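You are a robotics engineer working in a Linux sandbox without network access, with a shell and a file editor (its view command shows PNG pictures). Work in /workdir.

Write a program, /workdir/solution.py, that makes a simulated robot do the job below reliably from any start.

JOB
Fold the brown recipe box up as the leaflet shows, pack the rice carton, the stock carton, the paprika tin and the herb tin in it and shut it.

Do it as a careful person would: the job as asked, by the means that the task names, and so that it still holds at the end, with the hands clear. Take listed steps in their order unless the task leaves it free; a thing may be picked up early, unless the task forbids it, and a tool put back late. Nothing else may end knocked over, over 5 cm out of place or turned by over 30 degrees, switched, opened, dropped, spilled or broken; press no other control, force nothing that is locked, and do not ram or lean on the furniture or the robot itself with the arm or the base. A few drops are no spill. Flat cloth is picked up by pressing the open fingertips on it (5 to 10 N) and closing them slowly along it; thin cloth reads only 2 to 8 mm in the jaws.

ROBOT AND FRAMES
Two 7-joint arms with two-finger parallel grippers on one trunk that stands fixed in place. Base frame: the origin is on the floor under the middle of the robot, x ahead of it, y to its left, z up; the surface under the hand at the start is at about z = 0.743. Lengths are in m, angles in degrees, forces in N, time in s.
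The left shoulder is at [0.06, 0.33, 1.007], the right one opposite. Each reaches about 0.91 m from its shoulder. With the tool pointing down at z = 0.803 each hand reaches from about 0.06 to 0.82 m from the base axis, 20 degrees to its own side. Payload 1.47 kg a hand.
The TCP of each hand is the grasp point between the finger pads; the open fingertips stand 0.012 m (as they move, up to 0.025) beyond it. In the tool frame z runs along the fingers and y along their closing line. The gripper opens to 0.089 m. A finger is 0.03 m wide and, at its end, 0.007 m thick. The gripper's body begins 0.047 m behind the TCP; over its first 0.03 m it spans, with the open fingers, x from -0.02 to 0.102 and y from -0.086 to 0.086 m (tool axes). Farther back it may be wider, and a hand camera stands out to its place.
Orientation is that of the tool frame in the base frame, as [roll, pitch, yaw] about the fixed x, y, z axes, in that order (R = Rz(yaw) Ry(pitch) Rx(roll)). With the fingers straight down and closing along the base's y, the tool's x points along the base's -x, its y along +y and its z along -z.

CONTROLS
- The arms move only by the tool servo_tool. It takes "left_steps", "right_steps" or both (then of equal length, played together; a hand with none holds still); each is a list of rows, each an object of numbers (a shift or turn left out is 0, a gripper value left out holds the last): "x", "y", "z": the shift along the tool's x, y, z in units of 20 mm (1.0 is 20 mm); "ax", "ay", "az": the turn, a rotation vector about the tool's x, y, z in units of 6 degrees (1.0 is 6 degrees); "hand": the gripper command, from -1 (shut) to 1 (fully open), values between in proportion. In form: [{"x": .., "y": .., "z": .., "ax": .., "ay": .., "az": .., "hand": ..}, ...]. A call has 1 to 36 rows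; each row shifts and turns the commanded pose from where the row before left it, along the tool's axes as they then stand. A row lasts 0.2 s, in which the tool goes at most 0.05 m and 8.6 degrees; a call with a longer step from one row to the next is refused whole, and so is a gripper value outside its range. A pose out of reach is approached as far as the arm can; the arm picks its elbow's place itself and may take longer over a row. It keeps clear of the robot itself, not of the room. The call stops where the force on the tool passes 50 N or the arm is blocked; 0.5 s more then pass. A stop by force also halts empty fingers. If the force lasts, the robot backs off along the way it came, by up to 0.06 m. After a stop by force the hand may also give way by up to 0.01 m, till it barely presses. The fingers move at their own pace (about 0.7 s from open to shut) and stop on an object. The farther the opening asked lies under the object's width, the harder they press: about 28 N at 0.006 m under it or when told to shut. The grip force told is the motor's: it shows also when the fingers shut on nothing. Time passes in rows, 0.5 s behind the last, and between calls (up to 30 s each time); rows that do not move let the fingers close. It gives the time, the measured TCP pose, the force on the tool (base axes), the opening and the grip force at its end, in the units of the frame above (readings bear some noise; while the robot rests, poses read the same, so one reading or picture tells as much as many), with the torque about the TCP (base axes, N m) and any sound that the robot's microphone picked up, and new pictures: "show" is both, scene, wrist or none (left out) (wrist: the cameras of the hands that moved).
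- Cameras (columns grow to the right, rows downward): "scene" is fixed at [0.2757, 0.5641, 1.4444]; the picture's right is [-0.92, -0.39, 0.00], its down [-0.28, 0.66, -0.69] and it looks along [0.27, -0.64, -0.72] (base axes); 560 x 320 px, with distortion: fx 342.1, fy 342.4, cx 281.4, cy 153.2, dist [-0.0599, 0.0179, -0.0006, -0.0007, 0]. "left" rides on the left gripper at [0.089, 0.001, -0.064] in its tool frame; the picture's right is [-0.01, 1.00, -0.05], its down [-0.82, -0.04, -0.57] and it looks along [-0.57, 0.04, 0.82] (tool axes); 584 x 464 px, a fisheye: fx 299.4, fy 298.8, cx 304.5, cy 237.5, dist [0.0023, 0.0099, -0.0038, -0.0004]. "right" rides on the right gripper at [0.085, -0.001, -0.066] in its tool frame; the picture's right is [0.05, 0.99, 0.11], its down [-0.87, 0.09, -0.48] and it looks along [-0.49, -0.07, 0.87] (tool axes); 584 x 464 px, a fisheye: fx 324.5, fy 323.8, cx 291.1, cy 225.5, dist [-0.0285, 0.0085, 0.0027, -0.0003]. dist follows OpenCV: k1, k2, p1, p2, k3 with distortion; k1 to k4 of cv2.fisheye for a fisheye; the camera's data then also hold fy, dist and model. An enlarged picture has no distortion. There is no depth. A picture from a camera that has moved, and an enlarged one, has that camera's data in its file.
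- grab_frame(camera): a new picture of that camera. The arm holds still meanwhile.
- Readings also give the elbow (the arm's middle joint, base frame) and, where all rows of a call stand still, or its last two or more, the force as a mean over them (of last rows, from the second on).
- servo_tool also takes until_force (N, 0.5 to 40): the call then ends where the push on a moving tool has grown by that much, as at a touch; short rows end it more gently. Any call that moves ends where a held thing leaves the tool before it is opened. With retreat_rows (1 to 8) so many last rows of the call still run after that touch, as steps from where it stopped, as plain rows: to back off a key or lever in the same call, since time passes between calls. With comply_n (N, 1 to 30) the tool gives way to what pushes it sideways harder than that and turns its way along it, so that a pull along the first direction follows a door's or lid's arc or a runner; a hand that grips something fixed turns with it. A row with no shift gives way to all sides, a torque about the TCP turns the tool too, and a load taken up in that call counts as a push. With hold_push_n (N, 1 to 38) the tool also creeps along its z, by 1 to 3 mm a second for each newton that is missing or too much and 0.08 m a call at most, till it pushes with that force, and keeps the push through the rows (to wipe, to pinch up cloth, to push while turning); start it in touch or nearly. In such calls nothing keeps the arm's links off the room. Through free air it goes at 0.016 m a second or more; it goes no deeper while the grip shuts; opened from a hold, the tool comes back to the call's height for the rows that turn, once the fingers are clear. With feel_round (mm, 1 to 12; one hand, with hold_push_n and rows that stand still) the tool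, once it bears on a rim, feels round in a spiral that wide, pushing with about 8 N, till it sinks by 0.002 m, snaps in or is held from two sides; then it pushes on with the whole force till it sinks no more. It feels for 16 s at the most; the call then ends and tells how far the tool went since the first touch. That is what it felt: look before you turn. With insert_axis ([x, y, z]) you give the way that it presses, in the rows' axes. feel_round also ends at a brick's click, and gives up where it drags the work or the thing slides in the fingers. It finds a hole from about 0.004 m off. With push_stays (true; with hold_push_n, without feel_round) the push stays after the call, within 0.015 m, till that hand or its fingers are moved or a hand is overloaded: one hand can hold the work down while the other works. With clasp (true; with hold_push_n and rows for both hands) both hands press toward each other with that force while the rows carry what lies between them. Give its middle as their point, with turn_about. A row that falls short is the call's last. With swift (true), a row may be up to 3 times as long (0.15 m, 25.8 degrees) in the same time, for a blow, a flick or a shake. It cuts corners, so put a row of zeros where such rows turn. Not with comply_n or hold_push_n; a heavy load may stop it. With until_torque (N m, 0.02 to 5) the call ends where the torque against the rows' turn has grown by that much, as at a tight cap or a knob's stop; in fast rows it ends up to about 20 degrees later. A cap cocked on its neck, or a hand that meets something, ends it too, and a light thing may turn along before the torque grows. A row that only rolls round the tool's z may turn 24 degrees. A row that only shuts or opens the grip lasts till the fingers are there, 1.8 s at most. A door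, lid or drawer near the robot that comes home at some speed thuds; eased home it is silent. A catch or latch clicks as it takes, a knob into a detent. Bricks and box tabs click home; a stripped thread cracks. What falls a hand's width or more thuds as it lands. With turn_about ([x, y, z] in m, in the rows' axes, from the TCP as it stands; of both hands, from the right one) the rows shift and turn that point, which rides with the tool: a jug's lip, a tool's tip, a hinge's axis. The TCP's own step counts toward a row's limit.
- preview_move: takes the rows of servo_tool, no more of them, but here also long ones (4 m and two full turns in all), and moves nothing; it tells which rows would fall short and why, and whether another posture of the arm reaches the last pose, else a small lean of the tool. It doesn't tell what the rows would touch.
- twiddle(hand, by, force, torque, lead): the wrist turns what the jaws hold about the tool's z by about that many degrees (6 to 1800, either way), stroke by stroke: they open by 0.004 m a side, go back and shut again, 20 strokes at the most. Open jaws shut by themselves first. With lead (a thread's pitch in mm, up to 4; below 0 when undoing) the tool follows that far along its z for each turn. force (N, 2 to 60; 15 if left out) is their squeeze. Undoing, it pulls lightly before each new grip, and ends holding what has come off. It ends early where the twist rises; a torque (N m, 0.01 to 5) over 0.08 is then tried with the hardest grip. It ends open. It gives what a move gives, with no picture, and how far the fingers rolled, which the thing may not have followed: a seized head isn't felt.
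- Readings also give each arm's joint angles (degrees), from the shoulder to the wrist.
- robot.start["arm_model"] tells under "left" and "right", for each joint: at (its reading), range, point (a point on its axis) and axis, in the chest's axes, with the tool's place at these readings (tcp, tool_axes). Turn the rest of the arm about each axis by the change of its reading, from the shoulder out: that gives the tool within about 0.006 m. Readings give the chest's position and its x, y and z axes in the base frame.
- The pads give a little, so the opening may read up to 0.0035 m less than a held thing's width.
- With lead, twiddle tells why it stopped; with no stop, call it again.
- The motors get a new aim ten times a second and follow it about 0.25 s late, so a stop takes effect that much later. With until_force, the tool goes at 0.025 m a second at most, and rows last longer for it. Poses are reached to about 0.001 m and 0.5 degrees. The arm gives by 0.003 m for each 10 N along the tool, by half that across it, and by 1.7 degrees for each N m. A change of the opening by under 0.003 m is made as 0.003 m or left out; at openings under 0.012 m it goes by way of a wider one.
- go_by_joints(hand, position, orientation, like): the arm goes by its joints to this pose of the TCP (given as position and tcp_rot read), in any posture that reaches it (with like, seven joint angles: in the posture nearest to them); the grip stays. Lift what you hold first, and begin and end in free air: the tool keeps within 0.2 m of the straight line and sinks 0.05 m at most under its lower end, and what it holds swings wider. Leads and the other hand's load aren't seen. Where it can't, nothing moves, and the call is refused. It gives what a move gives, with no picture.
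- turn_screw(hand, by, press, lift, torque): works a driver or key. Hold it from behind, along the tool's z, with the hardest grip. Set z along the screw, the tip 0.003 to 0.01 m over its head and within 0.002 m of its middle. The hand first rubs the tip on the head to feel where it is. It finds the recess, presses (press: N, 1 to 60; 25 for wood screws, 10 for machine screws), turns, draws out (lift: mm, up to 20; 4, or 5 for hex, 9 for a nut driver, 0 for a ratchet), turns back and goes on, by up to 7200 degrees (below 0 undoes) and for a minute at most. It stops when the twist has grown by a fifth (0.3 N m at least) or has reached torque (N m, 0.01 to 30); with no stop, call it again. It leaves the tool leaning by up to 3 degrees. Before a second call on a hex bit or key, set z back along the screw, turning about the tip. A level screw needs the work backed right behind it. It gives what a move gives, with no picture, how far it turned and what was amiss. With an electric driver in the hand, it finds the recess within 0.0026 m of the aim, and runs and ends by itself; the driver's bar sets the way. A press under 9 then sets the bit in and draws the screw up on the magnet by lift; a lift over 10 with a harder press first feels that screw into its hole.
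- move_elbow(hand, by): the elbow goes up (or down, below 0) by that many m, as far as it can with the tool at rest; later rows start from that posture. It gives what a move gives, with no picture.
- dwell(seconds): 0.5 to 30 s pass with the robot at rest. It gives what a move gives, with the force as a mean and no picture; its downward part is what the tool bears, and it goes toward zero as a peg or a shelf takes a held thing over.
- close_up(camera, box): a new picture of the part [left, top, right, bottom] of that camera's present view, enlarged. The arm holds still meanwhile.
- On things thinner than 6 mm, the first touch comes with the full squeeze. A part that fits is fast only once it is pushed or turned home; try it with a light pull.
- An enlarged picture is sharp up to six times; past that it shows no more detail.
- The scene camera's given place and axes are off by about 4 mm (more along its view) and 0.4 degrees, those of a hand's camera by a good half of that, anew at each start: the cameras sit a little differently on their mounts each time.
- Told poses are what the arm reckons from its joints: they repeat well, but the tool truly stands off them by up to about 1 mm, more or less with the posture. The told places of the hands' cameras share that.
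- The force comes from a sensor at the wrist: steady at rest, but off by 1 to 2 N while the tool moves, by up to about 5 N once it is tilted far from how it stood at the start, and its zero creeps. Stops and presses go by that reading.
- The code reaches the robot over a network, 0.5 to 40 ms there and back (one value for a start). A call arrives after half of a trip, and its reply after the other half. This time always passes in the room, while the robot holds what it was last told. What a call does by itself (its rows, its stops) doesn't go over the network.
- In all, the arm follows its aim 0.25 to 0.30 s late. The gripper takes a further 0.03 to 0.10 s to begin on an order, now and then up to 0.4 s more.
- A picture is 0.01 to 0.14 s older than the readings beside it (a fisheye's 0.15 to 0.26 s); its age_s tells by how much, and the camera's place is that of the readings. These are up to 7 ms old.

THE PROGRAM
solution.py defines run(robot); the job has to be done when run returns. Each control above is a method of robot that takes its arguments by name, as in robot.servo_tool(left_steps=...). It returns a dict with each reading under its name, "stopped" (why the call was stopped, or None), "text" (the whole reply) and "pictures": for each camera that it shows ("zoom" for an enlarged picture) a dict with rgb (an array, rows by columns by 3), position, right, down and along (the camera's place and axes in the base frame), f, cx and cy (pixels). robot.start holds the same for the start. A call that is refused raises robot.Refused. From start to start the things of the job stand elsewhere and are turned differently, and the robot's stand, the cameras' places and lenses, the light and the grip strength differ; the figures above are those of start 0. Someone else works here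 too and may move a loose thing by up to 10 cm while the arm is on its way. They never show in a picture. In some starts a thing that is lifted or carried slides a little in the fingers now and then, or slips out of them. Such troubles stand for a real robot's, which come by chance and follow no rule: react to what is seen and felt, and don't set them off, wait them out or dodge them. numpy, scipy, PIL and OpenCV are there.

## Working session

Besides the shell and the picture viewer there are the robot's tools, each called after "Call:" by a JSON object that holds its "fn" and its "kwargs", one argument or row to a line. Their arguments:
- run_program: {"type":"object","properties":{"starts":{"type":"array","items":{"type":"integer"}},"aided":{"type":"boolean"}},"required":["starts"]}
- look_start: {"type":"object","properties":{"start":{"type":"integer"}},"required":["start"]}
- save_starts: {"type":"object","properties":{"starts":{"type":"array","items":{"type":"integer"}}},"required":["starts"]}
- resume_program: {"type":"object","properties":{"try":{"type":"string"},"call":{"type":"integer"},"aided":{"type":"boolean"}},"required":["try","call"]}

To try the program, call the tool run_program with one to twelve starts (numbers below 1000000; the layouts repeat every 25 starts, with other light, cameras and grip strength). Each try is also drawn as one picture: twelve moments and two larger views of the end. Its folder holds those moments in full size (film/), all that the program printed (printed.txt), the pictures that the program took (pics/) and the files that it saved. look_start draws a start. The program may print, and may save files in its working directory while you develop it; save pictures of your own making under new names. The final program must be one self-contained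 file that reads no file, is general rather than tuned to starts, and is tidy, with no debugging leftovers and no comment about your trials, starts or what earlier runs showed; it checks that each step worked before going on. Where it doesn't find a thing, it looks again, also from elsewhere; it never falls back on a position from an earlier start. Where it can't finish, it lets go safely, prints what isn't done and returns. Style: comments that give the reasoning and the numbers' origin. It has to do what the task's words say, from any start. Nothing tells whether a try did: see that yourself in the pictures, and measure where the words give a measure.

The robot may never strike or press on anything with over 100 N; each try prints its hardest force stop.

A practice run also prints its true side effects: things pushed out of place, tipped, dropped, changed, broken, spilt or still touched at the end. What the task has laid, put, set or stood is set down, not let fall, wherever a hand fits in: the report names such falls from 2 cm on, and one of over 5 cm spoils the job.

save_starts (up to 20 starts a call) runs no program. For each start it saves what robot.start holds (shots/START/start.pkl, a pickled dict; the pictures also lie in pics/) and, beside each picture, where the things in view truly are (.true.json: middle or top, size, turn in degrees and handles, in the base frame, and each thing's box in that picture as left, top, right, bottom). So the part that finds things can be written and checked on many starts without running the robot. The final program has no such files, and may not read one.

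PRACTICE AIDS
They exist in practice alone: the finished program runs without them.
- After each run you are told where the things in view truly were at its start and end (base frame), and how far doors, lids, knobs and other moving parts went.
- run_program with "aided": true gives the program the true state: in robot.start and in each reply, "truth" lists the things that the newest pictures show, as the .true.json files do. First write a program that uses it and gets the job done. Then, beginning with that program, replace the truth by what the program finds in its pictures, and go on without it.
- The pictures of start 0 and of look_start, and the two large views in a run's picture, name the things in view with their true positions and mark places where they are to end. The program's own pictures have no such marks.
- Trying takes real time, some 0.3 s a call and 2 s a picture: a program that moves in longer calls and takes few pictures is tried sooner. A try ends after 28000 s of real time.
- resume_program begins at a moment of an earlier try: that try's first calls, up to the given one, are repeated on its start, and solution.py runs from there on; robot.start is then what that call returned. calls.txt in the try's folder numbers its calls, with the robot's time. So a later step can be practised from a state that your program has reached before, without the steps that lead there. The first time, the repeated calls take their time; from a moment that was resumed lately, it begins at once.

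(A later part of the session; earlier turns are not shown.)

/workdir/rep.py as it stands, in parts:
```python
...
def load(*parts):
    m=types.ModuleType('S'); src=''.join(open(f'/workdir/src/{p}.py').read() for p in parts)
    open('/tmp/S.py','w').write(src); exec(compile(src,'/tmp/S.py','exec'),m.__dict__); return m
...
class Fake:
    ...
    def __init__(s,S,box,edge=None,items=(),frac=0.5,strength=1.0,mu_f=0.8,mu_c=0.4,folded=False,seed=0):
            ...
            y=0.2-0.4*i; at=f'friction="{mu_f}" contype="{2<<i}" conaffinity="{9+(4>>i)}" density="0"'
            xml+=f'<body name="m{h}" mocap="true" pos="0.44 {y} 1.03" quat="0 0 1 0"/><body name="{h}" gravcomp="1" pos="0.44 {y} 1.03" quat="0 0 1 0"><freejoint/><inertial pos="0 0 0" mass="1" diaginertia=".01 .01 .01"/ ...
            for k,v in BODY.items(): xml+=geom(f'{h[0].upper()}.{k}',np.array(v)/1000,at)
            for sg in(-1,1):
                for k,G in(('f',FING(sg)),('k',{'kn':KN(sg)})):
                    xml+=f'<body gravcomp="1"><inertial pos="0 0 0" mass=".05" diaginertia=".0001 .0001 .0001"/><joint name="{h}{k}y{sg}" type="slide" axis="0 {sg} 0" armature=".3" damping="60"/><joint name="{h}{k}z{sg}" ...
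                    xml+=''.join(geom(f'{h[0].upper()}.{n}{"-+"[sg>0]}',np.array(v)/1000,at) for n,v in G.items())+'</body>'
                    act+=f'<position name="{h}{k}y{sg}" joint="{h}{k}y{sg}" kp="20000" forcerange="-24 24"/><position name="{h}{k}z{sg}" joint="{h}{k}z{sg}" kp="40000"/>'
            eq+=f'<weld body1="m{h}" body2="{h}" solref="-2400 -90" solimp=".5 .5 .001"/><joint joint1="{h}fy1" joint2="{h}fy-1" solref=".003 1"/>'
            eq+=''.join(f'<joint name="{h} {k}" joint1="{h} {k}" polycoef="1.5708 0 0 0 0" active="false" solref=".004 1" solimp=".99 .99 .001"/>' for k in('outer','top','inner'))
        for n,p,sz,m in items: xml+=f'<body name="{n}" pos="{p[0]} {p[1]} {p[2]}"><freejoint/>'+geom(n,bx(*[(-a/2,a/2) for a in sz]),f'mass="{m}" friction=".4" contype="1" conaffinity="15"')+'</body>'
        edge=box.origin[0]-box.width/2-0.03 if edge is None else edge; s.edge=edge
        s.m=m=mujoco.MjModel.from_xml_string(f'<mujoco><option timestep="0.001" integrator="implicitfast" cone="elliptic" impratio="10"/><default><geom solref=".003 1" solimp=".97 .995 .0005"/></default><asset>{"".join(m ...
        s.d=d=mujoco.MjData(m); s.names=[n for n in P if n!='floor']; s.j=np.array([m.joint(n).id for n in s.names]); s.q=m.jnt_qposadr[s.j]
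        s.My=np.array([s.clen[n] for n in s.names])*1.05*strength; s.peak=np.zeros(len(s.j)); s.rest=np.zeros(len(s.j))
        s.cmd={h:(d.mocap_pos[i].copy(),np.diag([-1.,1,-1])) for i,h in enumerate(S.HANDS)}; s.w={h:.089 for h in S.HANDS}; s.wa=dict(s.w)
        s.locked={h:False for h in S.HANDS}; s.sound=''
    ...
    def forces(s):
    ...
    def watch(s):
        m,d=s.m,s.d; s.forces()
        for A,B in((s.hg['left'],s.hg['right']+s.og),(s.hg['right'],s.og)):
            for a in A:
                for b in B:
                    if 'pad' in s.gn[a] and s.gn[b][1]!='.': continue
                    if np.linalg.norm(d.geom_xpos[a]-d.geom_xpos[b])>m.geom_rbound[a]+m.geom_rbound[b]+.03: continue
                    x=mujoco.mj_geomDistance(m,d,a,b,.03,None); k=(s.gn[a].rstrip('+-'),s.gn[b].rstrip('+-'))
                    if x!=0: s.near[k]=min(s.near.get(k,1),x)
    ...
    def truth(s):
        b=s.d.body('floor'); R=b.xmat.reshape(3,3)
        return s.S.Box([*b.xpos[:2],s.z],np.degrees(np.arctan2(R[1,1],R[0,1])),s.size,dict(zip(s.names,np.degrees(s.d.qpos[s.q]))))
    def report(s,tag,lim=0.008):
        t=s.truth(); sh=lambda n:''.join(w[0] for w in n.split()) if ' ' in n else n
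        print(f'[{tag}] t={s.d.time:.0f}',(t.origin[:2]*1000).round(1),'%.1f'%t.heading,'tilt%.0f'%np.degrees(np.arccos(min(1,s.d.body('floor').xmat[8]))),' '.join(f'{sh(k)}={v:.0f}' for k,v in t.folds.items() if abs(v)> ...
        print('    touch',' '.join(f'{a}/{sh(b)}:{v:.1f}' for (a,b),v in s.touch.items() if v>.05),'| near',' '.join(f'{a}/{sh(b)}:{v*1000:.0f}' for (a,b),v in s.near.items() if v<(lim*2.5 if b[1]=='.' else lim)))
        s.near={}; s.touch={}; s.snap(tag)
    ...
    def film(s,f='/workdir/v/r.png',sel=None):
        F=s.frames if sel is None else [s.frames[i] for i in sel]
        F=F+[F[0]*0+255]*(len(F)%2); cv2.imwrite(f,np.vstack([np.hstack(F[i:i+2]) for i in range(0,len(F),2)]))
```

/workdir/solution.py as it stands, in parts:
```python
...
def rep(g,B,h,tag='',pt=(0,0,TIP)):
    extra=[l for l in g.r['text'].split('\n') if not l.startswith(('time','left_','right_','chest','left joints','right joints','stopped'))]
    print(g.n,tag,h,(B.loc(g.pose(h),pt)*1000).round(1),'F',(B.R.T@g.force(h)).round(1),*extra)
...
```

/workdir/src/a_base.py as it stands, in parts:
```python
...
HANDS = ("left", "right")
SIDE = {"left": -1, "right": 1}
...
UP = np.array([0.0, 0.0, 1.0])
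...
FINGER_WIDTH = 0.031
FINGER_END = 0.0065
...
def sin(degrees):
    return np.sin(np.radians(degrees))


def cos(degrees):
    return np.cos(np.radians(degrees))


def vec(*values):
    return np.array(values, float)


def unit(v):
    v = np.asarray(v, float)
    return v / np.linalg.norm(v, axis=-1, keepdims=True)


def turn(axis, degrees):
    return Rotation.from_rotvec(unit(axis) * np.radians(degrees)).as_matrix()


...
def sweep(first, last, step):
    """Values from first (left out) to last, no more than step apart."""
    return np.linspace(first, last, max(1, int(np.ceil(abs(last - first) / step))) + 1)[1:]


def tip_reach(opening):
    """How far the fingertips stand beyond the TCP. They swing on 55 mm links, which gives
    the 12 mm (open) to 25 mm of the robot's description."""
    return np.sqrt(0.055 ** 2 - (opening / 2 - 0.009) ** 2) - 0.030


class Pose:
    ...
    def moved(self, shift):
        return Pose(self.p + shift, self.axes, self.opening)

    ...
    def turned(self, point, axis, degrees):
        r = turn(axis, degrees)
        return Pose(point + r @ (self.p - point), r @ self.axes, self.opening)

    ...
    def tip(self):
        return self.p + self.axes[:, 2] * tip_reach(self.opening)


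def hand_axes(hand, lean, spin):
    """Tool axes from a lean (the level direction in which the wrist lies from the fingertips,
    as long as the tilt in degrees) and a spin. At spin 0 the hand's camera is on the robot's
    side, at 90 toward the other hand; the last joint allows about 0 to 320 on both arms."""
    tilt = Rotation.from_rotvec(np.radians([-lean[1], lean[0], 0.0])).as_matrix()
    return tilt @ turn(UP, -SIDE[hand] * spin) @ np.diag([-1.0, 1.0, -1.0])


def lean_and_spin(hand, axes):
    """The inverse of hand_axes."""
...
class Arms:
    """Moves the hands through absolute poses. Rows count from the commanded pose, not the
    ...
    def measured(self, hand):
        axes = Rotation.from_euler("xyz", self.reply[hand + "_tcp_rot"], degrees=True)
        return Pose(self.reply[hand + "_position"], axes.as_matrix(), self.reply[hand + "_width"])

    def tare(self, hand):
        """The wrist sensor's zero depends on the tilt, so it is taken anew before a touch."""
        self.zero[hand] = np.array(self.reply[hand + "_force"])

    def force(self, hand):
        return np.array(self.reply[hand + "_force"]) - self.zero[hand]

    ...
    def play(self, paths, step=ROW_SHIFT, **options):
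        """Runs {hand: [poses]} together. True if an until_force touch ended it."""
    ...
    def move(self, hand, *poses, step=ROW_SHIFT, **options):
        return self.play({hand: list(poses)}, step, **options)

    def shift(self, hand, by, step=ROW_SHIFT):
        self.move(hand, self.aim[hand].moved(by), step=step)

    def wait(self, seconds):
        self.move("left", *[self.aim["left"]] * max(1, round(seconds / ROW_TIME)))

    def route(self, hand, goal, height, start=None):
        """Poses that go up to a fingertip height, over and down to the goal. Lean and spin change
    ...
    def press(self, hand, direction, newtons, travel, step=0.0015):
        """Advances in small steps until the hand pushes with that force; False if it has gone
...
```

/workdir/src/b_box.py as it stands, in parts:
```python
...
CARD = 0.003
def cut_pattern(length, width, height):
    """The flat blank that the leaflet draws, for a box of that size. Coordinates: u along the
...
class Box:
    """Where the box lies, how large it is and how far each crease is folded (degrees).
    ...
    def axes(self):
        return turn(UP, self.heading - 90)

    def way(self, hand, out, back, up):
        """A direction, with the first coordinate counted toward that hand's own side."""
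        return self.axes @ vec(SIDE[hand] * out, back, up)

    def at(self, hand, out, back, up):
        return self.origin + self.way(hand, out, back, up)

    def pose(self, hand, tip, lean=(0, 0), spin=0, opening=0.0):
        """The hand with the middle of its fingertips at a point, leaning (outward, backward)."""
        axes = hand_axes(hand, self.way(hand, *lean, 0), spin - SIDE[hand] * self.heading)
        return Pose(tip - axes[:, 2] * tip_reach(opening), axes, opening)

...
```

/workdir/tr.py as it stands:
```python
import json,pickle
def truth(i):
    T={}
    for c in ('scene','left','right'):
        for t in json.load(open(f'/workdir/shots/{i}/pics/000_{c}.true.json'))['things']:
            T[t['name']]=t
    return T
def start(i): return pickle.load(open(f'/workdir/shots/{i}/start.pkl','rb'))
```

View /workdir/v/a.png

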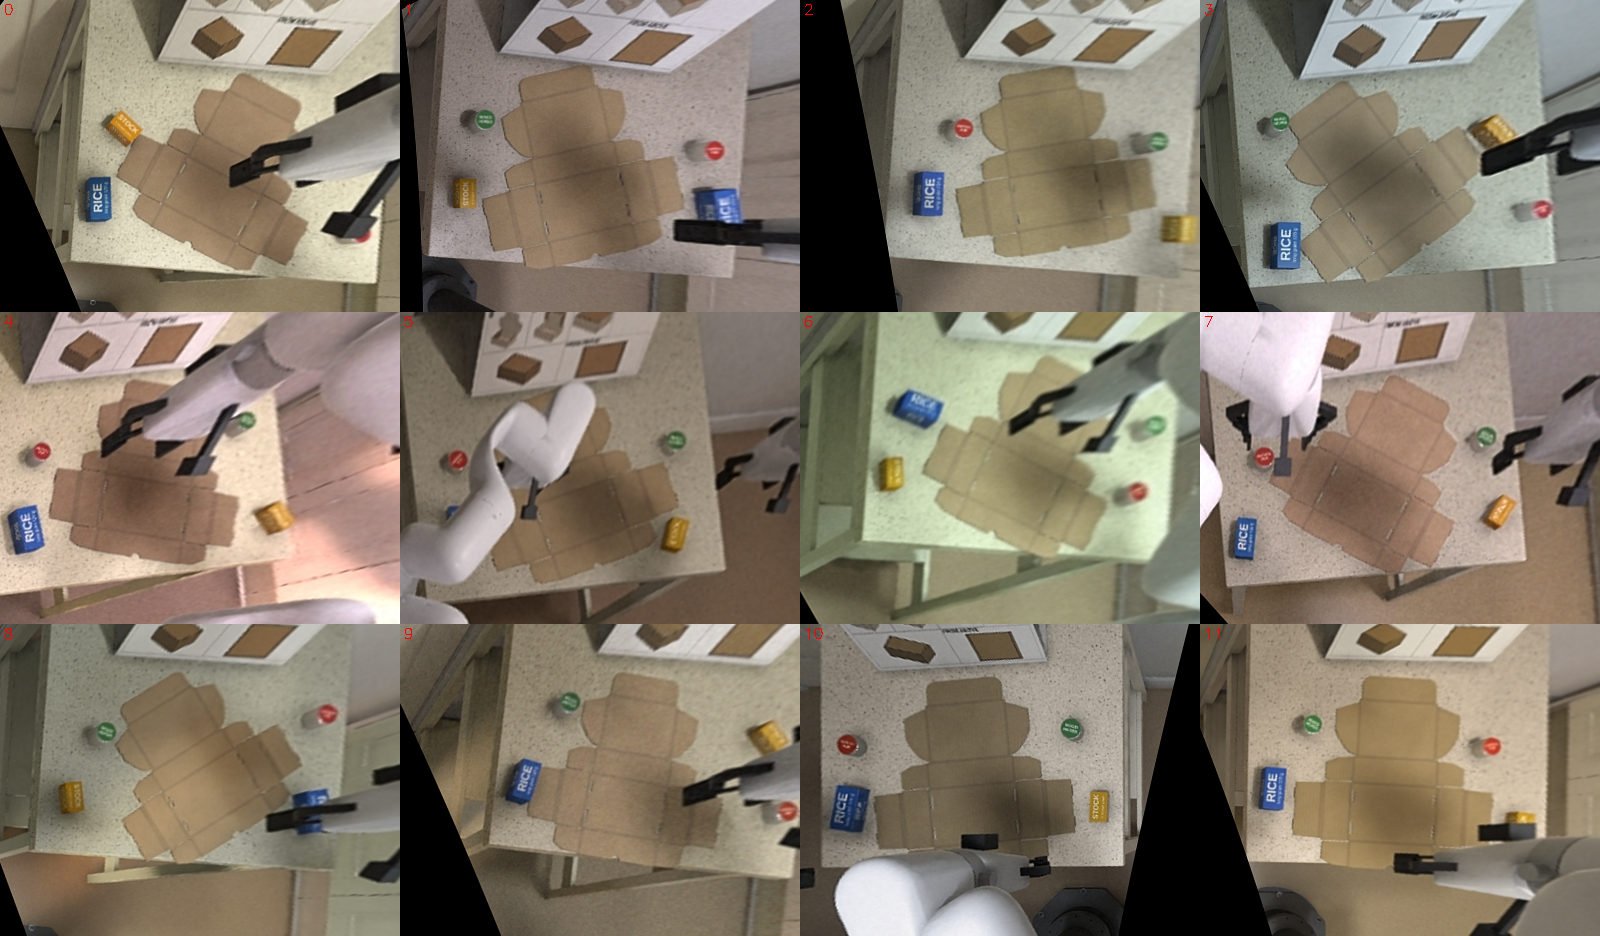

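```bash
cd /workdir && python - <<'E'
s=open('src/a_base.py').read()
s=s.replace('''        return self.p + self.axes[:, 2] * tip_reach(self.opening)

''','''        return self.p + self.axes[:, 2] * tip_reach(self.opening)

    def extent(self, direction):
        """How far the fingertips' corners stand out from their middle in a direction."""
        x, y, _ = np.abs(direction @ self.axes)
        return x * FINGER_WIDTH / 2 + y * (self.opening / 2 + FINGER_END)

    def backed(self, direction, gap=0.0):
        """Set back so that the leading corner, not the middle, is a gap short of the tip's place."""
        return self.moved(-direction * (self.extent(direction) + gap))

''',1)
open('src/a_base.py','w').write(s)
E
mkdir -p dev && cat > dev/aid.py <<'E'
# ---- dev aids
np.set_printoptions(precision=1, suppress=True, linewidth=200)
def dproject(p,P):
    d=np.asarray(P,float)-p['position']; x,y,z=d@p['right'],d@p['down'],d@p['along']
    return np.array([p['f']*x/z+p['cx'],p['f']*y/z+p['cy']]),z
class Count:
    def __init__(s,r): s.r=r; s.n=0; s.start=r.start; s.Refused=r.Refused; s.t=0
    def __getattr__(s,k):
        f=getattr(s.r,k)
        def g(*a,**kw):
            s.n+=1; r=f(*a,**kw); s.t=r.get('time_s',s.t)
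            if k=='servo_tool':
                ex=[l for l in r['text'].split('\n') if l and not l.startswith(('time','left_','right_','chest','left joints','right joints')) and 'as was asked' not in l]
                ek=[x for x in r if not x.startswith(('time','left','right','chest','stopped','text','pictures','truth'))]
                if ex or ek: print('   #',s.n,ex,ek)
            return r
        return g
class Aid:
    def __init__(s,robot,H=0.063): s.robot=robot; s.H=H; s.scene=None; s.fake=hasattr(robot.r,'report')
    def box(s):
        if s.fake: return s.robot.r.truth()
        r=s.robot.grab_frame(camera='scene'); s.scene=r['pictures']['scene']
        b=[t for t in r['truth'] if t['name']=='brown recipe box']
        if not b: print('no truth of box'); return s.last
        b=b[0]
        s.last=Box([*b['centre'][:2],b['centre'][2]-0.0015],b['yaw']+90,(*b['size'][:2],s.H)); return s.last
    def look(s,tag,P,size=0.2):
        if s.fake: return s.robot.r.report(tag)
        uv,z=dproject(s.scene,P); r=size*s.scene['f']/z
        T=s.robot.close_up(camera='scene',box=[int(x) for x in (max(0,uv[0]-r*1.7),max(0,uv[1]-r),min(560,uv[0]+r*1.7),min(320,uv[1]+r))])['truth']
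        sh=lambda n:''.join(w[0] for w in n.split()[3:]) if n!='brown recipe box lid' else 'lid'
        print(f'[{s.robot.n} t={s.robot.t:.0f}]',tag,' '.join('%s=%.0f'%(sh(t['name']),t['now']) for t in T if 'now' in t and abs(t['now'])>0.5),[(t['centre'],t['yaw'],t['tilt']) for t in T if t['name']=='brown recipe box'])
E
cat > dev/x1.py <<'E'
class Job:
    def __init__(s, robot):
        s.robot=robot; s.arms=Arms(robot); s.aid=Aid(robot); s.box=s.aid.box()
    def say(s,hand,tag=''):
        B=s.box; print(s.robot.n,tag,hand,B.axes.T@(s.arms.measured(hand).tip-B.origin)*1000,'F',B.axes.T@s.arms.force(hand),'w %.1f'%(s.arms.measured(hand).opening*1000))
    def hover(s,hand,out,back,lean,spin,up=CARD):
        return s.box.pose(hand,s.box.at(hand,out,back,up),lean,spin).backed(-UP,0.003)
    def go(s,goals,height):
        s.arms.play({h:s.arms.route(h,g,s.box.origin[2]+height) for h,g in goals.items()})
        for h in goals: s.arms.tare(h)
    def slide(s,target,heading):
        A,B=s.arms,s.box
        s.go({h:s.hover(h,B.length/2+B.height/2,0,(10,0),0) for h in HANDS},0.1)
        for h in HANDS: A.press(h,-UP,14,0.015,0.005); s.say(h,'press')
        A.play({h:[A.aim[h].turned(B.origin,UP,t*(heading-B.heading)+1e-9).moved(t*(target-B.origin)) for t in sweep(0,1,0.1)] for h in HANDS})
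        A.play({h:[A.aim[h].moved(UP*0.02)] for h in HANDS})
        s.box=s.aid.box(); print('slid',s.box.origin*1000,s.box.heading,'target',target*1000)
    def pry(s,hand,edge,outward,hinge,axis,angles,spin,N=4.0,opening=0.045):
        """edge: point on the cut edge at table level, outward: (out,back) unit"""
        A,B=s.arms,s.box; o=B.way(hand,*outward,0)
        p=B.pose(hand,edge+o*(0.006-opening/2),np.array(outward)*7,spin,opening).backed(-UP,0.003)
        s.go({hand:p},0.06)
        A.press(hand,-UP,2.0,0.008); s.say(hand,'table')
        A.shift(hand,UP*0.0012); s.say(hand,'off'); A.tare(hand)
        A.press(hand,-o,N,0.014,0.002); s.say(hand,'edge')
        c=edge.copy(); a0=0
        for a in angles:
            r=turn(axis,a-a0); c2=hinge+r@(c-hinge); miss=N-A.force(hand)@o; o=r@o
            A.shift(hand,c2-c-o*np.clip(miss/2200,-.001,.001),step=0.01); c,a0=c2,a
            s.say(hand,'pry %d N=%.1f'%(a,A.force(hand)@o))
        return c
E
cat > dev/r1.py <<'E'
def run(robot):
    robot=Count(robot); J=Job(robot); A=J.arms
    J.slide(vec(0.404+J.box.width/2+J.box.height-0.032,0,J.box.origin[2]),0.0)
    B=J.box; L,W,H=B.size; look=J.aid.look
    look('slid',B.origin,0.3)
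    J.go({'right':J.hover('right',0.03,-0.038,(20,-42),0)},0.04)
    A.press('right',-UP,25,0.02,0.006); J.say('right','hold')
    look('hold',B.origin,0.3)
    o=np.array(cut_pattern(*B.size)['right wing'][3]); e=(o[-1]+o[-2])/2; d=unit(o[-1]-o[-2]); out=(d[1],-d[0])
    hinge=B.at('left',0,W/2,CARD/2); axis=B.axes[:,0]
    c=J.pry('left',B.at('left',*e,0),out,hinge,axis,(1.5,3,6,10,14,19,24,30,36,42,48,54,60),90-np.degrees(np.arctan2(out[0],out[1])),N=4.5)
    look('pried',B.at('left',0,0.1,0.05),0.25)
    p0=A.aim['left']; rho=unit((c-hinge)-axis*((c-hinge)@axis))
    for a in (70,80,90):
        A.move('left',p0.moved(hinge+turn(axis,a-60)@(c-hinge)-c-UP*0.02*(a-60)/30),step=0.01); J.say('left',str(a))
    look('90',B.at('left',0,0.1,0.05),0.25)
E
cat > mk.sh <<'E'
#!/bin/bash
# mk.sh files... -> solution.py
cat "$@" > /workdir/solution.py && python -m py_compile /workdir/solution.py
E
chmod +x mk.sh; ./mk.sh src/a_base.py src/b_box.py dev/aid.py dev/x1.py dev/r1.py
cat > fk.py <<'E'
import rep,types,sys,time,numpy as np,traceback
S=types.ModuleType('S'); exec(compile(open('solution.py').read(),'solution.py','exec'),S.__dict__)
folded='f' in sys.argv[1:]
F=rep.Fake(S,S.Box((0.505 if folded else 0.54,-0.01,0.7385),-2,(.208,.137,.063)),edge=0.404,folded=folded)
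t=time.time()
try: S.run(F)
except Exception: traceback.print_exc()
print('real',time.time()-t); F.film()
E
python fk.py
```

```text
Traceback (most recent call last):
  File "/workdir/fk.py", line 4, in <module>
    F=rep.Fake(S,S.Box((0.505 if folded else 0.54,-0.01,0.7385),-2,(.208,.137,.063)),edge=0.404,folded=folded)
  File "/workdir/rep.py", line 46, in __init__
    s.m=m=mujoco.MjModel.from_xml_string(f'<mujoco><option timestep="0.001" integrator="implicitfast" cone="elliptic" impratio="10"/><default><geom solref=".003 1" solimp=".97 .995 .0005"/></default><asset>{"".join(meshes)}</asset><worldbody><geom name="table" type="box" size=".4 .5 .02" pos="{edge+.4} 0 {s.z-.02}" friction=".35" contype="8" conaffinity="7"/>{xml}</worldbody><equality>{eq}</equality><actuator>{act}</actuator></mujoco>')
          ~~~~~~~~~~~~~~~~~~~~~~~~~~~~~~^^^^^^^^^^^^^^^^^^^^^^^^^^^^^^^^^^^^^^^^^^^^^^^^^^^^^^^^^^^^^^^^^^^^^^^^^^^^^^^^^^^^^^^^^^^^^^^^^^^^^^^^^^^^^^^^^^^^^^^^^^^^^^^^^^^^^^^^^^^^^^^^^^^^^^^^^^^^^^^^^^^^^^^^^^^^^^^^^^^^^^^^^^^^^^^^^^^^^^^^^^^^^^^^^^^^^^^^^^^^^^^^^^^^^^^^^^^^^^^^^^^^^^^^^^^^^^^^^^^^^^^^^^^^^^^^^^^^^^^^^^^^^^^^^^^^^^^^^^^^^^^^^^^^^^^^^^^^^^^^^^^^^^^^^^^^^^^^^^^^^^^^^^^^^^^^^^^^^^^^^^^^^^^^^^^^^^^^^^^^^^^^^^^^^^^^^^^^^^^^
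ValueError: XML parse error 14:
Error=XML_ERROR_MISMATCHED_ELEMENT ErrorID=14 (0xe) Line number=1: XMLElement name=body
```

```bash
cd /workdir && python - <<'E'
s=open('rep.py').read()
s=s.replace("""            eq+=f'<weld body1""","""            xml+='</body>'
            eq+=f'<weld body1""",1)
open('rep.py','w').write(s)
E
python fk.py 2>&1 | cut -c1-220
```

```text
10 press left [-135.5    0.     3.7] F [ 0.1 -0.2  1.1] w 0.0
19 press right [135.5   0.    3.7] F [-0.1  0.2  1.3] w 0.0
slid [506.7  -1.  738.5] -0.5299582883544043 target [503.5   0.  738.5]
[slid] t=14 [506.7  -1. ] -0.5 tilt0 
    touch L.pad/lo:25.0 R.pad/ro:25.3 | near 
31 hold right [ 29.8 -37.9  14.5] F [-0.  -0.2 11.2] w 0.0
[hold] t=19 [506.7  -1. ] -0.5 tilt0 
    touch R.pad/floor:42.8 | near 
35 table left [-114.   232.5    4.7] F [-0.4 -0.3  2.5] w 45.0
36 off left [-114.1  232.4    5.4] F [ 0.1 -0.1 -0.1] w 45.0
46 edge left [-109.5  219.8    6. ] F [-1.   2.7  3.2] w 45.1
47 pry 1 N=-0.0 left [-109.   218.3   10.1] F [-0.  -0.  -0.2] w 45.0
48 pry 3 N=-0.0 left [-108.7  217.2   14.7] F [-0.1 -0.1 -0. ] w 45.0
49 pry 6 N=-0.0 left [-108.4  215.6   24. ] F [-0.1 -0.1  0.1] w 45.0
50 pry 10 N=0.2 left [-108.   213.    36.3] F [-0.1  0.1  0.1] w 45.0
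51 pry 14 N=0.0 left [-107.7  209.6   48.3] F [ 0.  -0.   0.1] w 45.0
52 pry 19 N=0.2 left [-107.4  204.4   63.1] F [0.1 0.1 0.2] w 45.0
53 pry 24 N=0.0 left [-107.   197.9   77.3] F [-0.1 -0.1  0.1] w 45.0
54 pry 30 N=0.2 left [-106.7  188.7   93.6] F [-0.   0.1  0.1] w 45.0
55 pry 36 N=0.1 left [-106.4  177.8  108.9] F [0.1 0.  0.2] w 45.0
56 pry 42 N=0.1 left [-106.   165.4  123. ] F [0.1 0.  0.2] w 45.0
57 pry 48 N=0.2 left [-105.7  151.6  135.7] F [-0.1  0.1  0.1] w 45.0
58 pry 54 N=0.1 left [-105.4  136.6  146.9] F [-0.1  0.2 -0.1] w 45.0
59 pry 60 N=0.1 left [-105.   120.4  156.4] F [-0.1  0.1  0.1] w 45.0
[pried] t=36 [506.6  -1. ] -0.5 tilt0 
    touch R.pad/floor:11.8 L.pad/lw:3.6 | near 
60 70 left [-105.    92.2  163.2] F [-0.3 -0.1  0.2] w 45.0
61 80 left [-105.    62.   164.9] F [0. 0. 0.] w 45.0
62 90 left [-105.    30.9  161.2] F [-0.2  0.1 -0. ] w 45.0
[90] t=39 [506.6  -1. ] -0.5 tilt0 
    touch R.pad/floor:11.6 | near 
real 10.230731010437012
```

Call:
{"fn": "run_program", "kwargs": {
  "starts": [24],
  "aided": true
}}

```text
start 24: the program crashed; ended at 0 s after 1 calls; force stops 0; side effects: none; picture: runs/015_start24/film.png
truly, at the start (base frame, m): brown recipe box middle [0.54, -0.01, 0.74], turned -92.0 degrees; rice carton middle [0.478, 0.331, 0.754], turned -102.0 degrees; brown recipe box inside top [0.544, -0.01, 0.742], turned -92.0 degrees; stock carton middle [0.523, -0.268, 0.751], turned -84.0 degrees; paprika tin middle [0.677, 0.293, 0.753], turned -62.0 degrees; herb tin middle [0.773, -0.233, 0.753], turned -84.0 degrees; brown recipe box right front ear middle [0.437, -0.138, 0.74], turned to -0.0 degrees (shut 90.0, open 0.0); brown recipe box right outer wall middle [0.536, -0.146, 0.74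], turned to 0.0 degrees (shut 90.0, open 0.0); brown recipe box right wall top middle [0.534, -0.181, 0.74], turned to 0.0 degrees (shut 90.0, open 0.0); brown recipe box front wall middle [0.44, -0.006, 0.74], turned to 0.0 degrees (shut 90.0, open 0.0); brown recipe box right inner wall middle [0.533, -0.215, 0.74], turned to 0.0 degrees (shut 90.0, open 0.0); brown recipe box right back ear middle [0.634, -0.144, 0.74], turned to 0.0 degrees (shut 90.0, open 0.0); brown recipe box left front ear middle [0.445, 0.125, 0.74], turned to -0.0 degrees (shut 90.0, open 0.0); brown recipe box back wall middle [0.64, -0.013, 0.74], turned to -0.0 degrees (shut 90.0, open 0.0); brown recipe box left inner wall middle [0.546, 0.196, 0.74], turned to 0.0 degrees (shut 90.0, open 0.0); brown recipe box left wall top middle [0.545, 0.161, 0.74], turned to 0.0 degrees (shut 90.0, open 0.0)
truly, at the end (base frame, m): brown recipe box middle [0.54, -0.01, 0.74], turned -92.0 degrees; rice carton middle [0.478, 0.331, 0.754], turned -102.0 degrees; brown recipe box inside top [0.544, -0.01, 0.742], turned -92.0 degrees; stock carton middle [0.523, -0.268, 0.751], turned -84.0 degrees; paprika tin middle [0.677, 0.293, 0.753], turned -62.0 degrees; herb tin middle [0.773, -0.233, 0.753], turned -84.0 degrees; brown recipe box right front ear middle [0.437, -0.138, 0.74], turned to -0.0 degrees (shut 90.0, open 0.0); brown recipe box right outer wall middle [0.536, -0.146, 0.74], turned to 0.0 degrees (shut 90.0, open 0.0); brown recipe box right wall top middle [0.534, -0.181, 0.74], turned to 0.0 degrees (shut 90.0, open 0.0); brown recipe box front wall middle [0.44, -0.006, 0.74], turned to 0.0 degrees (shut 90.0, open 0.0); brown recipe box right inner wall middle [0.533,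 -0.215, 0.74], turned to 0.0 degrees (shut 90.0, open 0.0); brown recipe box right back ear middle [0.634, -0.144, 0.74], turned to 0.0 degrees (shut 90.0, open 0.0); brown recipe box left front ear middle [0.445, 0.125, 0.74], turned to -0.0 degrees (shut 90.0, open 0.0); brown recipe box back wall middle [0.64, -0.013, 0.74], turned to -0.0 degrees (shut 90.0, open 0.0); brown recipe box left inner wall middle [0.546, 0.196, 0.74], turned to 0.0 degrees (shut 90.0, open 0.0); brown recipe box left wall top middle [0.545, 0.161, 0.74], turned to 0.0 degrees (shut 90.0, open 0.0)
truly, parts that move: brown recipe box right front ear turns from 90 (shut) to 0 (open) degrees: -0 at the start, -0 to -0 on the way, -0 at the end; brown recipe box right outer wall turns from 90 (shut) to 0 (open) degrees: 0 at the start, 0 to 0 on the way, 0 at the end; brown recipe box right wall top turns from 90 (shut) to 0 (open) degrees: 0 at the start, 0 to 0 on the way, 0 at the end; brown recipe box front wall turns from 90 (shut) to 0 (open) degrees: 0 at the start, 0 to 0 on the way, 0 at the end; brown recipe box right inner wall turns from 90 (shut) to 0 (open) degrees: 0 at the start, 0 to 0 on the way, 0 at the end; brown recipe box right back ear turns from 90 (shut) to 0 (open) degrees: 0 at the start, 0 to 0 on the way, 0 at the end; brown recipe box left front ear turns from 90 (shut) to 0 (open) degrees: -0 at the start, -0 to -0 on the way, -0 at the end; brown recipe box back wall turns from 90 (shut) to 0 (open) degrees: -0 at the start, -0 to -0 on the way, -0 at the end
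Traceback (most recent call last):
  File "solution.py", line 370, in run
    robot=Count(robot); J=Job(robot); A=J.arms
                          ~~~^^^^^^^
  File "solution.py", line 340, in __init__
    s.robot=robot; s.arms=Arms(robot); s.aid=Aid(robot); s.box=s.aid.box()
                                                               ~~~~~~~~~^^
  File "solution.py", line 326, in box
    if s.fake: return s.robot.r.truth()
                      ~~~~~~~~~~~~~~~^^
Refused: no such method
```

```bash
cd /workdir && sed -i "s/s.fake=hasattr(robot.r,'report')/s.fake=type(robot.r).__name__=='Fake'/" dev/aid.py && ./mk.sh src/a_base.py src/b_box.py dev/aid.py dev/x1.py dev/r1.py && cat > /tmp/t.py <<'E'
import sys; sys.path.insert(0,'/workdir')
import rep,numpy as np
S=rep.load('a_base','b_box')
F=rep.Fake(S,S.Box((0.54,-0.01,0.7385),-2,(.208,.137,.063)),edge=0.404)
A=S.Arms(F); B=F.truth()
p=B.pose('left',B.at('left',0,0,0.003)).backed(-S.UP,0.002)
A.move('left',*A.route('left',p,0.85))
for i in range(8):
    A.shift('left',-S.UP*0.001); print((A.aim['left'].tip[2]-B.origin[2])*1000,(A.measured('left').tip[2]-B.origin[2])*1000,A.force('left'))
E
python /tmp/t.py
```

```text
4.0000000000000036 3.999998297397611 [-0.23250308 -0.02187917 -0.12459109]
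3.0000000000000027 2.9999982973976103 [ 0.04116305  0.10425134 -0.01285347]
2.0000000000000018 2.7418730930047763 [0.08692715 0.01328265 4.12853454]
1.0000000000000009 2.6690274450821283 [-0.10235312 -0.02084394  9.43121037]
0.0 2.5961750175930165 [-0.06832462 -0.01570009 14.7945109 ]
-1.0000000000000009 2.523701158757996 [ 0.13958924  0.06380048 20.00513449]
-2.0000000000000018 2.4512033526252752 [ 0.18372419  0.12710981 25.25533618]
-3.0000000000000027 2.3788378156922585 [-0.13168606  0.04005122 30.52022796]
```

Call:
{"fn": "run_program", "kwargs": {
  "starts": [24],
  "aided": true
}}

```text
start 24: the program crashed; ended at 19 s after 17 calls; force stops 0; side effects: gift box is still touched; picture: runs/016_start24/film.png
truly, at the start (base frame, m): brown recipe box middle [0.54, -0.01, 0.74], turned -92.0 degrees; rice carton middle [0.478, 0.331, 0.754], turned -102.0 degrees; brown recipe box inside top [0.544, -0.01, 0.742], turned -92.0 degrees; stock carton middle [0.523, -0.268, 0.751], turned -84.0 degrees; paprika tin middle [0.677, 0.293, 0.753], turned -62.0 degrees; herb tin middle [0.773, -0.233, 0.753], turned -84.0 degrees; brown recipe box right front ear middle [0.437, -0.138, 0.74], turned to -0.0 degrees (shut 90.0, open 0.0); brown recipe box right outer wall middle [0.536, -0.146, 0.74], turned to 0.0 degrees (shut 90.0, open 0.0); brown recipe box right wall top middle [0.534, -0.181, 0.74], turned to 0.0 degrees (shut 90.0, open 0.0); brown recipe box front wall middle [0.44, -0.006, 0.74], turned to 0.0 degrees (shut 90.0, open 0.0); brown recipe box right inner wall middle [0.533, -0.215, 0.74], turned to 0.0 degrees (shut 90.0, open 0.0); brown recipe box right back ear middle [0.634, -0.144, 0.74], turned to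 0.0 degrees (shut 90.0, open 0.0); brown recipe box left front ear middle [0.445, 0.125, 0.74], turned to -0.0 degrees (shut 90.0, open 0.0); brown recipe box back wall middle [0.64, -0.013, 0.74], turned to -0.0 degrees (shut 90.0, open 0.0); brown recipe box left inner wall middle [0.546, 0.196, 0.74], turned to 0.0 degrees (shut 90.0, open 0.0); brown recipe box left wall top middle [0.545, 0.161, 0.74], turned to 0.0 degrees (shut 90.0, open 0.0)
truly, at the end (base frame, m): brown recipe box middle [0.511, 0.0, 0.74], turned -90.0 degrees; rice carton middle [0.478, 0.331, 0.754], turned -102.0 degrees; brown recipe box inside top [0.515, 0.0, 0.742], turned -90.0 degrees; stock carton middle [0.523, -0.268, 0.751], turned -84.0 degrees; paprika tin middle [0.677, 0.293, 0.753], turned -62.0 degrees; herb tin middle [0.773, -0.233, 0.753], turned -84.0 degrees; brown recipe box front wall middle [0.411, 0.0, 0.74], turned to 0.0 degrees (shut 90.0, open 0.0); brown recipe box left lid wing middle [0.712, 0.116, 0.74], turned to 0.0 degrees (shut 90.0, open 0.0); brown recipe box right front ear middle [0.412, -0.131, 0.74], turned to 0.0 degrees (shut 90.0, open 0.0); brown recipe box right outer wall middle [0.51, -0.136, 0.74], turned to 0.0 degrees (shut 90.0, open 0.0); brown recipe box left back ear middle [0.61, 0.131, 0.74], turned to 0.0 degrees (shut 90.0, open 0.0); brown recipe box lid middle [0.71, -0.001, 0.74], turned to 0.0 degrees (shut 90.0, open 0.0); brown recipe box right wall top middle [0.51, -0.171, 0.74], turned to 0.1 degrees (shut 90.0, open 0.0); brown recipe box back wall middle [0.611, 0.0, 0.74], turned to -0.0 degrees (shut 90.0, open 0.0); brown recipe box tuck flap middle [0.804, -0.001, 0.74], turned to -0.0 degrees (shut 90.0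, open 0.0); brown recipe box left front ear middle [0.413, 0.132, 0.74], turned to 0.0 degrees (shut 90.0, open 0.0)
truly, parts that move: brown recipe box right front ear turns from 90 (shut) to 0 (open) degrees: -0 at the start, -0 to -0 on the way, 0 at the end; brown recipe box right outer wall turns from 90 (shut) to 0 (open) degrees: 0 at the start, 0 to 0 on the way, 0 at the end; brown recipe box right wall top turns from 90 (shut) to 0 (open) degrees: 0 at the start, 0 to 0.1 on the way, 0.1 at the end; brown recipe box front wall turns from 90 (shut) to 0 (open) degrees: 0 at the start, 0 to 0 on the way, 0 at the end; brown recipe box right inner wall turns from 90 (shut) to 0 (open) degrees: 0 at the start, 0 to 0 on the way, -0 at the end; brown recipe box right back ear turns from 90 (shut) to 0 (open) degrees: 0 at the start, 0 to 0 on the way, 0 at the end; brown recipe box left front ear turns from 90 (shut) to 0 (open) degrees: -0 at the start, -0 to -0 on the way, 0 at the end; brown recipe box back wall turns from 90 (shut) to 0 (open) degrees: -0 at the start, -0 to -0 on the way, -0 at the end
5 press left [-134.9    1.     3. ] F [-0.3 -4.6 13.2] w 0.0
7 press right [135.1   0.    3.3] F [ 2.  -5.4 12. ] w 0.0
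slid [510.   -1.  738.5] 0.0 target [503.5   0.  738.5]
[11 t=10] slid  [([0.51, -0.001, 0.74], -90.0, 0)]
15 hold right [ 28.8 -37.8  13.1] F [ 5.6 -6.8 22.9] w 0.0
[16 t=15] hold  [([0.511, 0.0, 0.74], -90.0, 0)]
   # 17 ['left hand out of reach, approached as far as the arm can: row 11 (row 11: the arm is stretched; short by 0.019 m and 5.0 degrees)'] []
Traceback (most recent call last):
  File "solution.py", line 379, in run
    c=J.pry('left',B.at('left',*e,0),out,hinge,axis,(1.5,3,6,10,14,19,24,30,36,42,48,54,60),90-np.degrees(np.arctan2(out[0],out[1])),N=4.5)
  File "solution.py", line 359, in pry
    s.go({hand:p},0.06)
    ~~~~^^^^^^^^^^^^^^^
  File "solution.py", line 346, in go
    s.arms.play({h:s.arms.route(h,g,s.box.origin[2]+height) for h,g in goals.items()})
    ~~~~~~~~~~~^^^^^^^^^^^^^^^^^^^^^^^^^^^^^^^^^^^^^^^^^^^^^^^^^^^^^^^^^^^^^^^^^^^^^^^
  File "solution.py", line 175, in play
    raise Trouble(stopped or f"the {short[0]} hand fell short of its aim")
<run_path>.Trouble: the left hand fell short of its aim
```

```bash
cd /workdir && sed -i 's/solref="-2400 -90"/solref="-1050 -45"/' rep.py && python - <<'E'
import tr,numpy as np
s=tr.start(24); m=s['arm_model']['left']
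for k,v in m.items(): print(k,v)
print([k for k in s])
for i in range(25):
    s=tr.start(i); print(i,s['chest position'],np.round(s['chest axes'][0],3),s['left_position'],s['right_position']) if i<4 else 0
E
```

```text
at [59.88, -30.04, -33.26, 122.76, -16.08, 83.33, -147.89]
range [[-175.0, 175.0], [-116.0, 118.0], [-175.0, 175.0], [-3.0, 181.0], [-175.0, 175.0], [-95.0, 178.0], [-175.0, 175.0]]
point [[0.06, 0.33, 0.0], [0.06, 0.33, 0.0], [-0.0136, 0.4569, 0.2536], [0.0304, 0.4385, 0.2756], [0.3369, 0.2706, 0.3097], [0.3369, 0.2706, 0.3097], [0.4012, 0.2302, 0.2127]]
axis [[0.0, 0.0, -1.0], [0.865, 0.5019, 0.0], [0.2512, -0.433, -0.8657], [0.4851, 0.8303, -0.2745], [-0.8403, 0.5294, 0.1164], [0.5331, 0.846, 0.0006], [0.0, -0.0007, 1.0]]
slides [False, False, False, False, False, False, False]
tcp [0.4012, 0.2303, 0.0629]
tool_axes [[-1.0, 0.0018, 0.0], [0.0018, 1.0, 0.0007], [0.0, 0.0007, -1.0]]
['stopped', 'text', 'time_s', 'left_position', 'left_tcp_rot', 'left_force', 'left_torque', 'left_width', 'left_grasp_force', 'left_joint angles', 'left_elbow', 'right_position', 'right_tcp_rot', 'right_force', 'right_torque', 'right_width', 'right_grasp_force', 'right_joint angles', 'right_elbow', 'chest position', 'chest axes', 'pictures', 'arm_model']
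0 [-0.0001, -0.0, 1.007] [ 1. -0.  0.] [0.443, 0.1342, 1.0339] [0.4138, -0.2074, 1.0389]
1 [0.0001, -0.0002, 1.007] [ 1. -0.  0.] [0.4526, 0.1883, 1.0183] [0.4493, -0.1104, 0.9902]
2 [-0.0001, -0.0001, 1.007] [ 1. -0.  0.] [0.3888, 0.0437, 1.0844] [0.4169, -0.3509, 1.0837]
3 [0.0, -0.0, 1.007] [1. 0. 0.] [0.4312, 0.1672, 1.0329] [0.4435, -0.1329, 1.0527]
```

```bash
cd /workdir && python - <<'E'
s=open('rep.py').read()
s=s.replace("""        m,d=s.m,s.d; s.forces()
""","""        m,d=s.m,s.d; s.forces()
        for h,(p,R) in s.cmd.items():
            sg=-s.S.SIDE[h]; q=p-.2468*R[:,2]-[.06,.33*sg,1.007]; al=q@R[:,2]; k=(h,'REACH')
            s.near[k]=min(s.near.get(k,1),.637-np.hypot(al,np.linalg.norm(q-al*R[:,2])-.076))
            e=q-al*R[:,2]; j7=(sg*np.degrees(np.arctan2(-e@R[:,1],-e@R[:,0]))*-1)%360; k=(h,'J7')
            s.near[k]=min(s.near.get(k,1),(min(j7,360-j7)-5)/1000)
""",1)
open('rep.py','w').write(s)
E
cat > dev/r1.py <<'E'
def run(robot):
    robot=Count(robot); J=Job(robot); A=J.arms
    J.slide(vec(0.404+J.box.width/2+J.box.height-0.045-0.005,0,J.box.origin[2]),0.0)
    B=J.box; L,W,H=B.size; look=J.aid.look
    look('slid',B.origin,0.3)
    wing=L/2-0.0112+0.85*H; r=H+0.62*W
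    def under(a,out=-0.025):
        d=0.022*abs(cos(a))+0.008*sin(a)
        p=B.at('left',wing+out,W/2+r*cos(a)+d*sin(a),r*sin(a)-d*cos(a)+out)
        return B.pose('left',p,(45,-8),90)
    a0=25
    J.go({'right':J.hover('right',0.03,-W/2-H+0.008-FINGER_WIDTH/2,(0,0),0),'left':under(a0).moved(B.way('left',0.05,0,0))},0.06)
    J.say('left','wait')
    for i in range(3): A.shift('right',-UP*0.006); J.say('right','seesaw')
    look('seesaw',B.at('left',0,0.05,0.05),0.25)
    A.move('left',under(a0)); J.say('left','under')
    A.shift('right',UP*0.03,step=0.01); J.say('left','rest')
    look('rest',B.at('left',0,0.05,0.05),0.25)
    J.go({'right':J.hover('right',0.03,-0.038,(20,-42),0,0.025)},0.04)
    A.shift('right',-UP*0.022,step=0.008)
    A.press('right',-UP,25,0.02,0.006); J.say('right','hold'); J.say('left','')
    look('hold',B.at('left',0,0.05,0.05),0.25)
    for a in (50,90,120,130,138):
        A.move('left',*[under(b) for b in sweep(a0,a,7)]); a0=a; J.say('left',str(a))
        look(str(a),B.at('left',0,0.07,0.05),0.2)
    A.wait(20)
    A.move('left',*[under(b) for b in sweep(a0,60,10)]); A.shift('left',B.way('left',0.06,0,0.03))
    look('back',B.at('left',0,0.07,0.05),0.2)
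    A.shift('right',UP*0.03)
    B=J.box=J.aid.box(); r=H-0.011
    def below(a):
        p=B.pose('left',B.at('left',0.045,-W/2-r*cos(a)-0.0015*sin(a),0.0015+r*sin(a)-0.0015*cos(a)),(0,-50),180)
        return p.moved(-p.axes[:,0]*FINGER_WIDTH/2)
    A.shift('left',B.way('left',0,-0.2,0))
    J.go({'right':J.hover('right',0.055,0.02,(30,0),90),'left':below(-12).moved(B.way('left',0,-0.03,0))},0.04)
    A.press('right',-UP,22,0.02,0.006); J.say('right','hold')
    a0=-12; A.move('left',below(a0)); J.say('left')
    for a in (30,90,120,128):
        A.move('left',*[below(b) for b in sweep(a0,a,8)]); a0=a; J.say('left',str(a))
    look('front',B.at('left',0,-0.07,0.03),0.15)
    A.wait(20)
    A.move('left',*[below(b) for b in sweep(a0,55,12)])
    look('done',B.at('left',0,0,0.03),0.2)
E
./mk.sh src/a_base.py src/b_box.py dev/aid.py dev/x1.py dev/r1.py; python fk.py 2>&1 | cut -c1-220; cat exp/e6.py | head -30
```

```text
3 press left [-135.5    0.     3.3] F [ 0.1 -0.1 14.6] w 0.0
5 press right [135.5  -0.    3.3] F [-0.2  0.2 14.4] w 0.0
slid [488.6  -0.8 738.5] -0.047675029911857826 target [485.5   0.  738.5]
[slid] t=7 [488.6  -0.8] -0.0 tilt0 
    touch L.pad/lo:17.8 R.pad/ro:19.9 | near 
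8 wait left [-171.3  212.4   16.4] F [0. 0. 0.] w 0.0
9 seesaw right [  30.  -139.1    0.6] F [ 0.1 -0.1  1.3] w 0.0
10 seesaw right [  30.  -138.8   -5.1] F [-0.   0.1  2.4] w 0.0
11 seesaw right [  30.  -139.   -11.1] F [ 0.  -0.5  2.4] w 0.0
[seesaw] t=12 [483.5  -0.8] -0.1 tilt15 front=-5 back=-2
    touch R.pad/front:3.4 | near 
12 under left [-121.4  212.4   16.4] F [ 0.2 -0.1  0.1] w 0.0
13 rest left [-121.4  212.5   16.3] F [-0.1 -0.1 -0.3] w 0.0
[rest] t=14 [485.   -0.9] -0.0 tilt10 lw=2 rfe=2
    touch R.pad/front:2.4 L.link/lw:0.3 | near L.link/lw:-0
18 hold right [ 30.4 -36.7  14.7] F [ 1.3  1.4 23.8] w 0.0
18  left [-121.7  212.5   15.7] F [-1.1 -1.2 -2.5] w 0.0
[hold] t=18 [487.8  -1.8] -0.7 tilt0 back=16 lid=6 lw=10
    touch L.link/lw:2.2 R.pad/floor:25.2 | near L.link/lw:-0
19 50 left [-121.6  179.5   74.9] F [-0.4  1.2 -0.7] w 0.0
[50] t=19 [488.8  -2.6] -1.4 tilt0 back=43 lid=7 lw=8
    touch R.pad/floor:25.3 L.link/lw:2.7 L.pad/lw:3.0 | near L.link/lw:-0
20 90 left [-122.6   77.6  122. ] F [-2.9  2.1 -2.8] w 0.0
[90] t=21 [489.3  -3.1] -1.8 tilt2 front=2 back=89 lid=5 lw=7
    touch R.pad/floor:26.2 L.pad/lw:5.7 L.link/lw:4.4 | near L.link/lw:-0
21 120 left [-121.5   10.8  112.3] F [-0.4  0.8  0.8] w 0.0
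[120] t=22 [487.3  -1.9] -0.7 tilt0 back=118 lid=7 lw=6
    touch R.pad/floor:27.2 L.pad/lw:9.7 L.link/lw:7.0 | near L.link/lw:-0
22 130 left [-121.5  -10.2  101.6] F [0.3 1.3 1.9] w 0.0
[130] t=22 [487.3  -1.9] -0.7 tilt0 back=129 lid=6 lw=6
    touch R.pad/floor:25.3 L.pad/lw:2.4 | near 
23 138 left [-121.1  -25.3   90.9] F [0.4 2.6 1.7] w 0.0
[138] t=23 [487.1  -1.7] -0.5 tilt0 back=135 lid=3 lw=18
    touch R.pad/floor:25.5 L.pad/lw:3.6 R.mic/tuck:1.3 | near R.mic/lid:0 R.mic/tuck:-0 R.mic/rw:5
[back] t=46 [485.3  -0.4] 0.8 tilt0 back=71 lw=6
    touch R.pad/floor:25.4 R.mic/tuck:1.5 L.pad/lw:3.5 L.link/lw:1.9 | near L.body/lw:4 L.link/lw:-0 R.mic/lid:0 R.mic/tuck:-0 R.mic/rw:6
33 hold right [54.8 20.  10.3] F [-1.4  0.  22.2] w 0.0
34  left [ -45.  -129.   -22.7] F [ 0.2  0.1 -0. ] w 0.0
35 30 left [ -44.9 -125.    12.9] F [ 0.8 -2.5 -2. ] w 0.0
36 90 left [-45.3 -81.6  42.2] F [-0.5 -3.9  1. ] w 0.0
37 120 left [-44.7 -54.5  37.6] F [ 0.5 -2.4  4.6] w 0.0
38 128 left [-44.7 -48.   33.9] F [ 0.7 -1.8  4.9] w 0.0
[front] t=58 [488.    0.9] -0.6 tilt0 front=122 back=69 lw=6
    touch R.pad/floor:24.5 L.pad/front:4.9 | near R.kn/front:7
[done] t=80 [497.1   4.3] -6.1 tilt0 front=64 back=69 lw=6
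    touch R.pad/floor:24.5 L.pad/front:6.5 | near R.kn/front:7
real 17.99211549758911
def run(robot):
    g=Rig(robot); g.scene=robot.start['pictures']['scene']; B=Box(robot.start['truth'],0.063)
    L,W,H=B.L,B.W,B.H
    hz=[-sd(25),0,-cd(25)]
    g.go2(B.pose((-0.1,-W/2-H-0.02,0.15),[0,0,-1],[0,-1,0],g=0.0),B.pose((0.05,0.02,0.15),hz,[0,-1,0],g=0))
    g.go('right',*B.pose((0.03,0.05,0.005),hz,[0,-1,0]),step=0.02)
    press(g,'right',[0,0,-1],5,maxstep=0.008)
    g.go('right',g.cmd['right'][0]+[-0.05,0.02,0],step=0.01)
    press(g,'right',[0,0,-1],22,maxstep=0.008); rep(g,B,'right','hold')
    look(g,B.P(0,-0.08,0.03),0.1); B=Box(g.truth,H)
    z=[0,cd(40),-sd(40)]; x=[0,-1,0]; pt=(-0.015,0,TIP-0.001)
    ps=lambda v,w:B.pose((-0.03,v,w),z,x,pt)
    g.go('left',*ps(-W/2-H-0.01,0.05)); g.go('left',*ps(-W/2-H-0.01,-0.015))
    r=0.052
    arc=lambda a:ps(-W/2-r*cd(a)-0.0015*sd(a),0.0015+r*sd(a))
    a0=-15; g.go('left',*arc(a0))
    for a in (-5,0,5,10,15,20,30,45,40,35,30,20,45,60,75,90,85,80,70,60,45,90,110,130,120,110,100,80,60):
        g.play({'left':[arc(b) for b in np.linspace(a0,a,int(abs(a-a0)/5)+2)[1:]]}); a0=a
        F=B.R.T@g.force('left'); p=B.loc(g.pose('left'),pt); A=angles(g,B.P(0,-0.08,0.03)).get('fw',np.nan)
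        print(a,'fw',A,'F',F.round(1),'Fn %.2f'%(-F[1]*sd(A)-F[2]*cd(A)))
    g.r=robot.dwell(seconds=25); g.n+=1; look(g,B.P(0,-0.08,0.03),0.1)
    g.r=robot.dwell(seconds=25); g.n+=1; look(g,B.P(0,-0.08,0.03),0.1)
```

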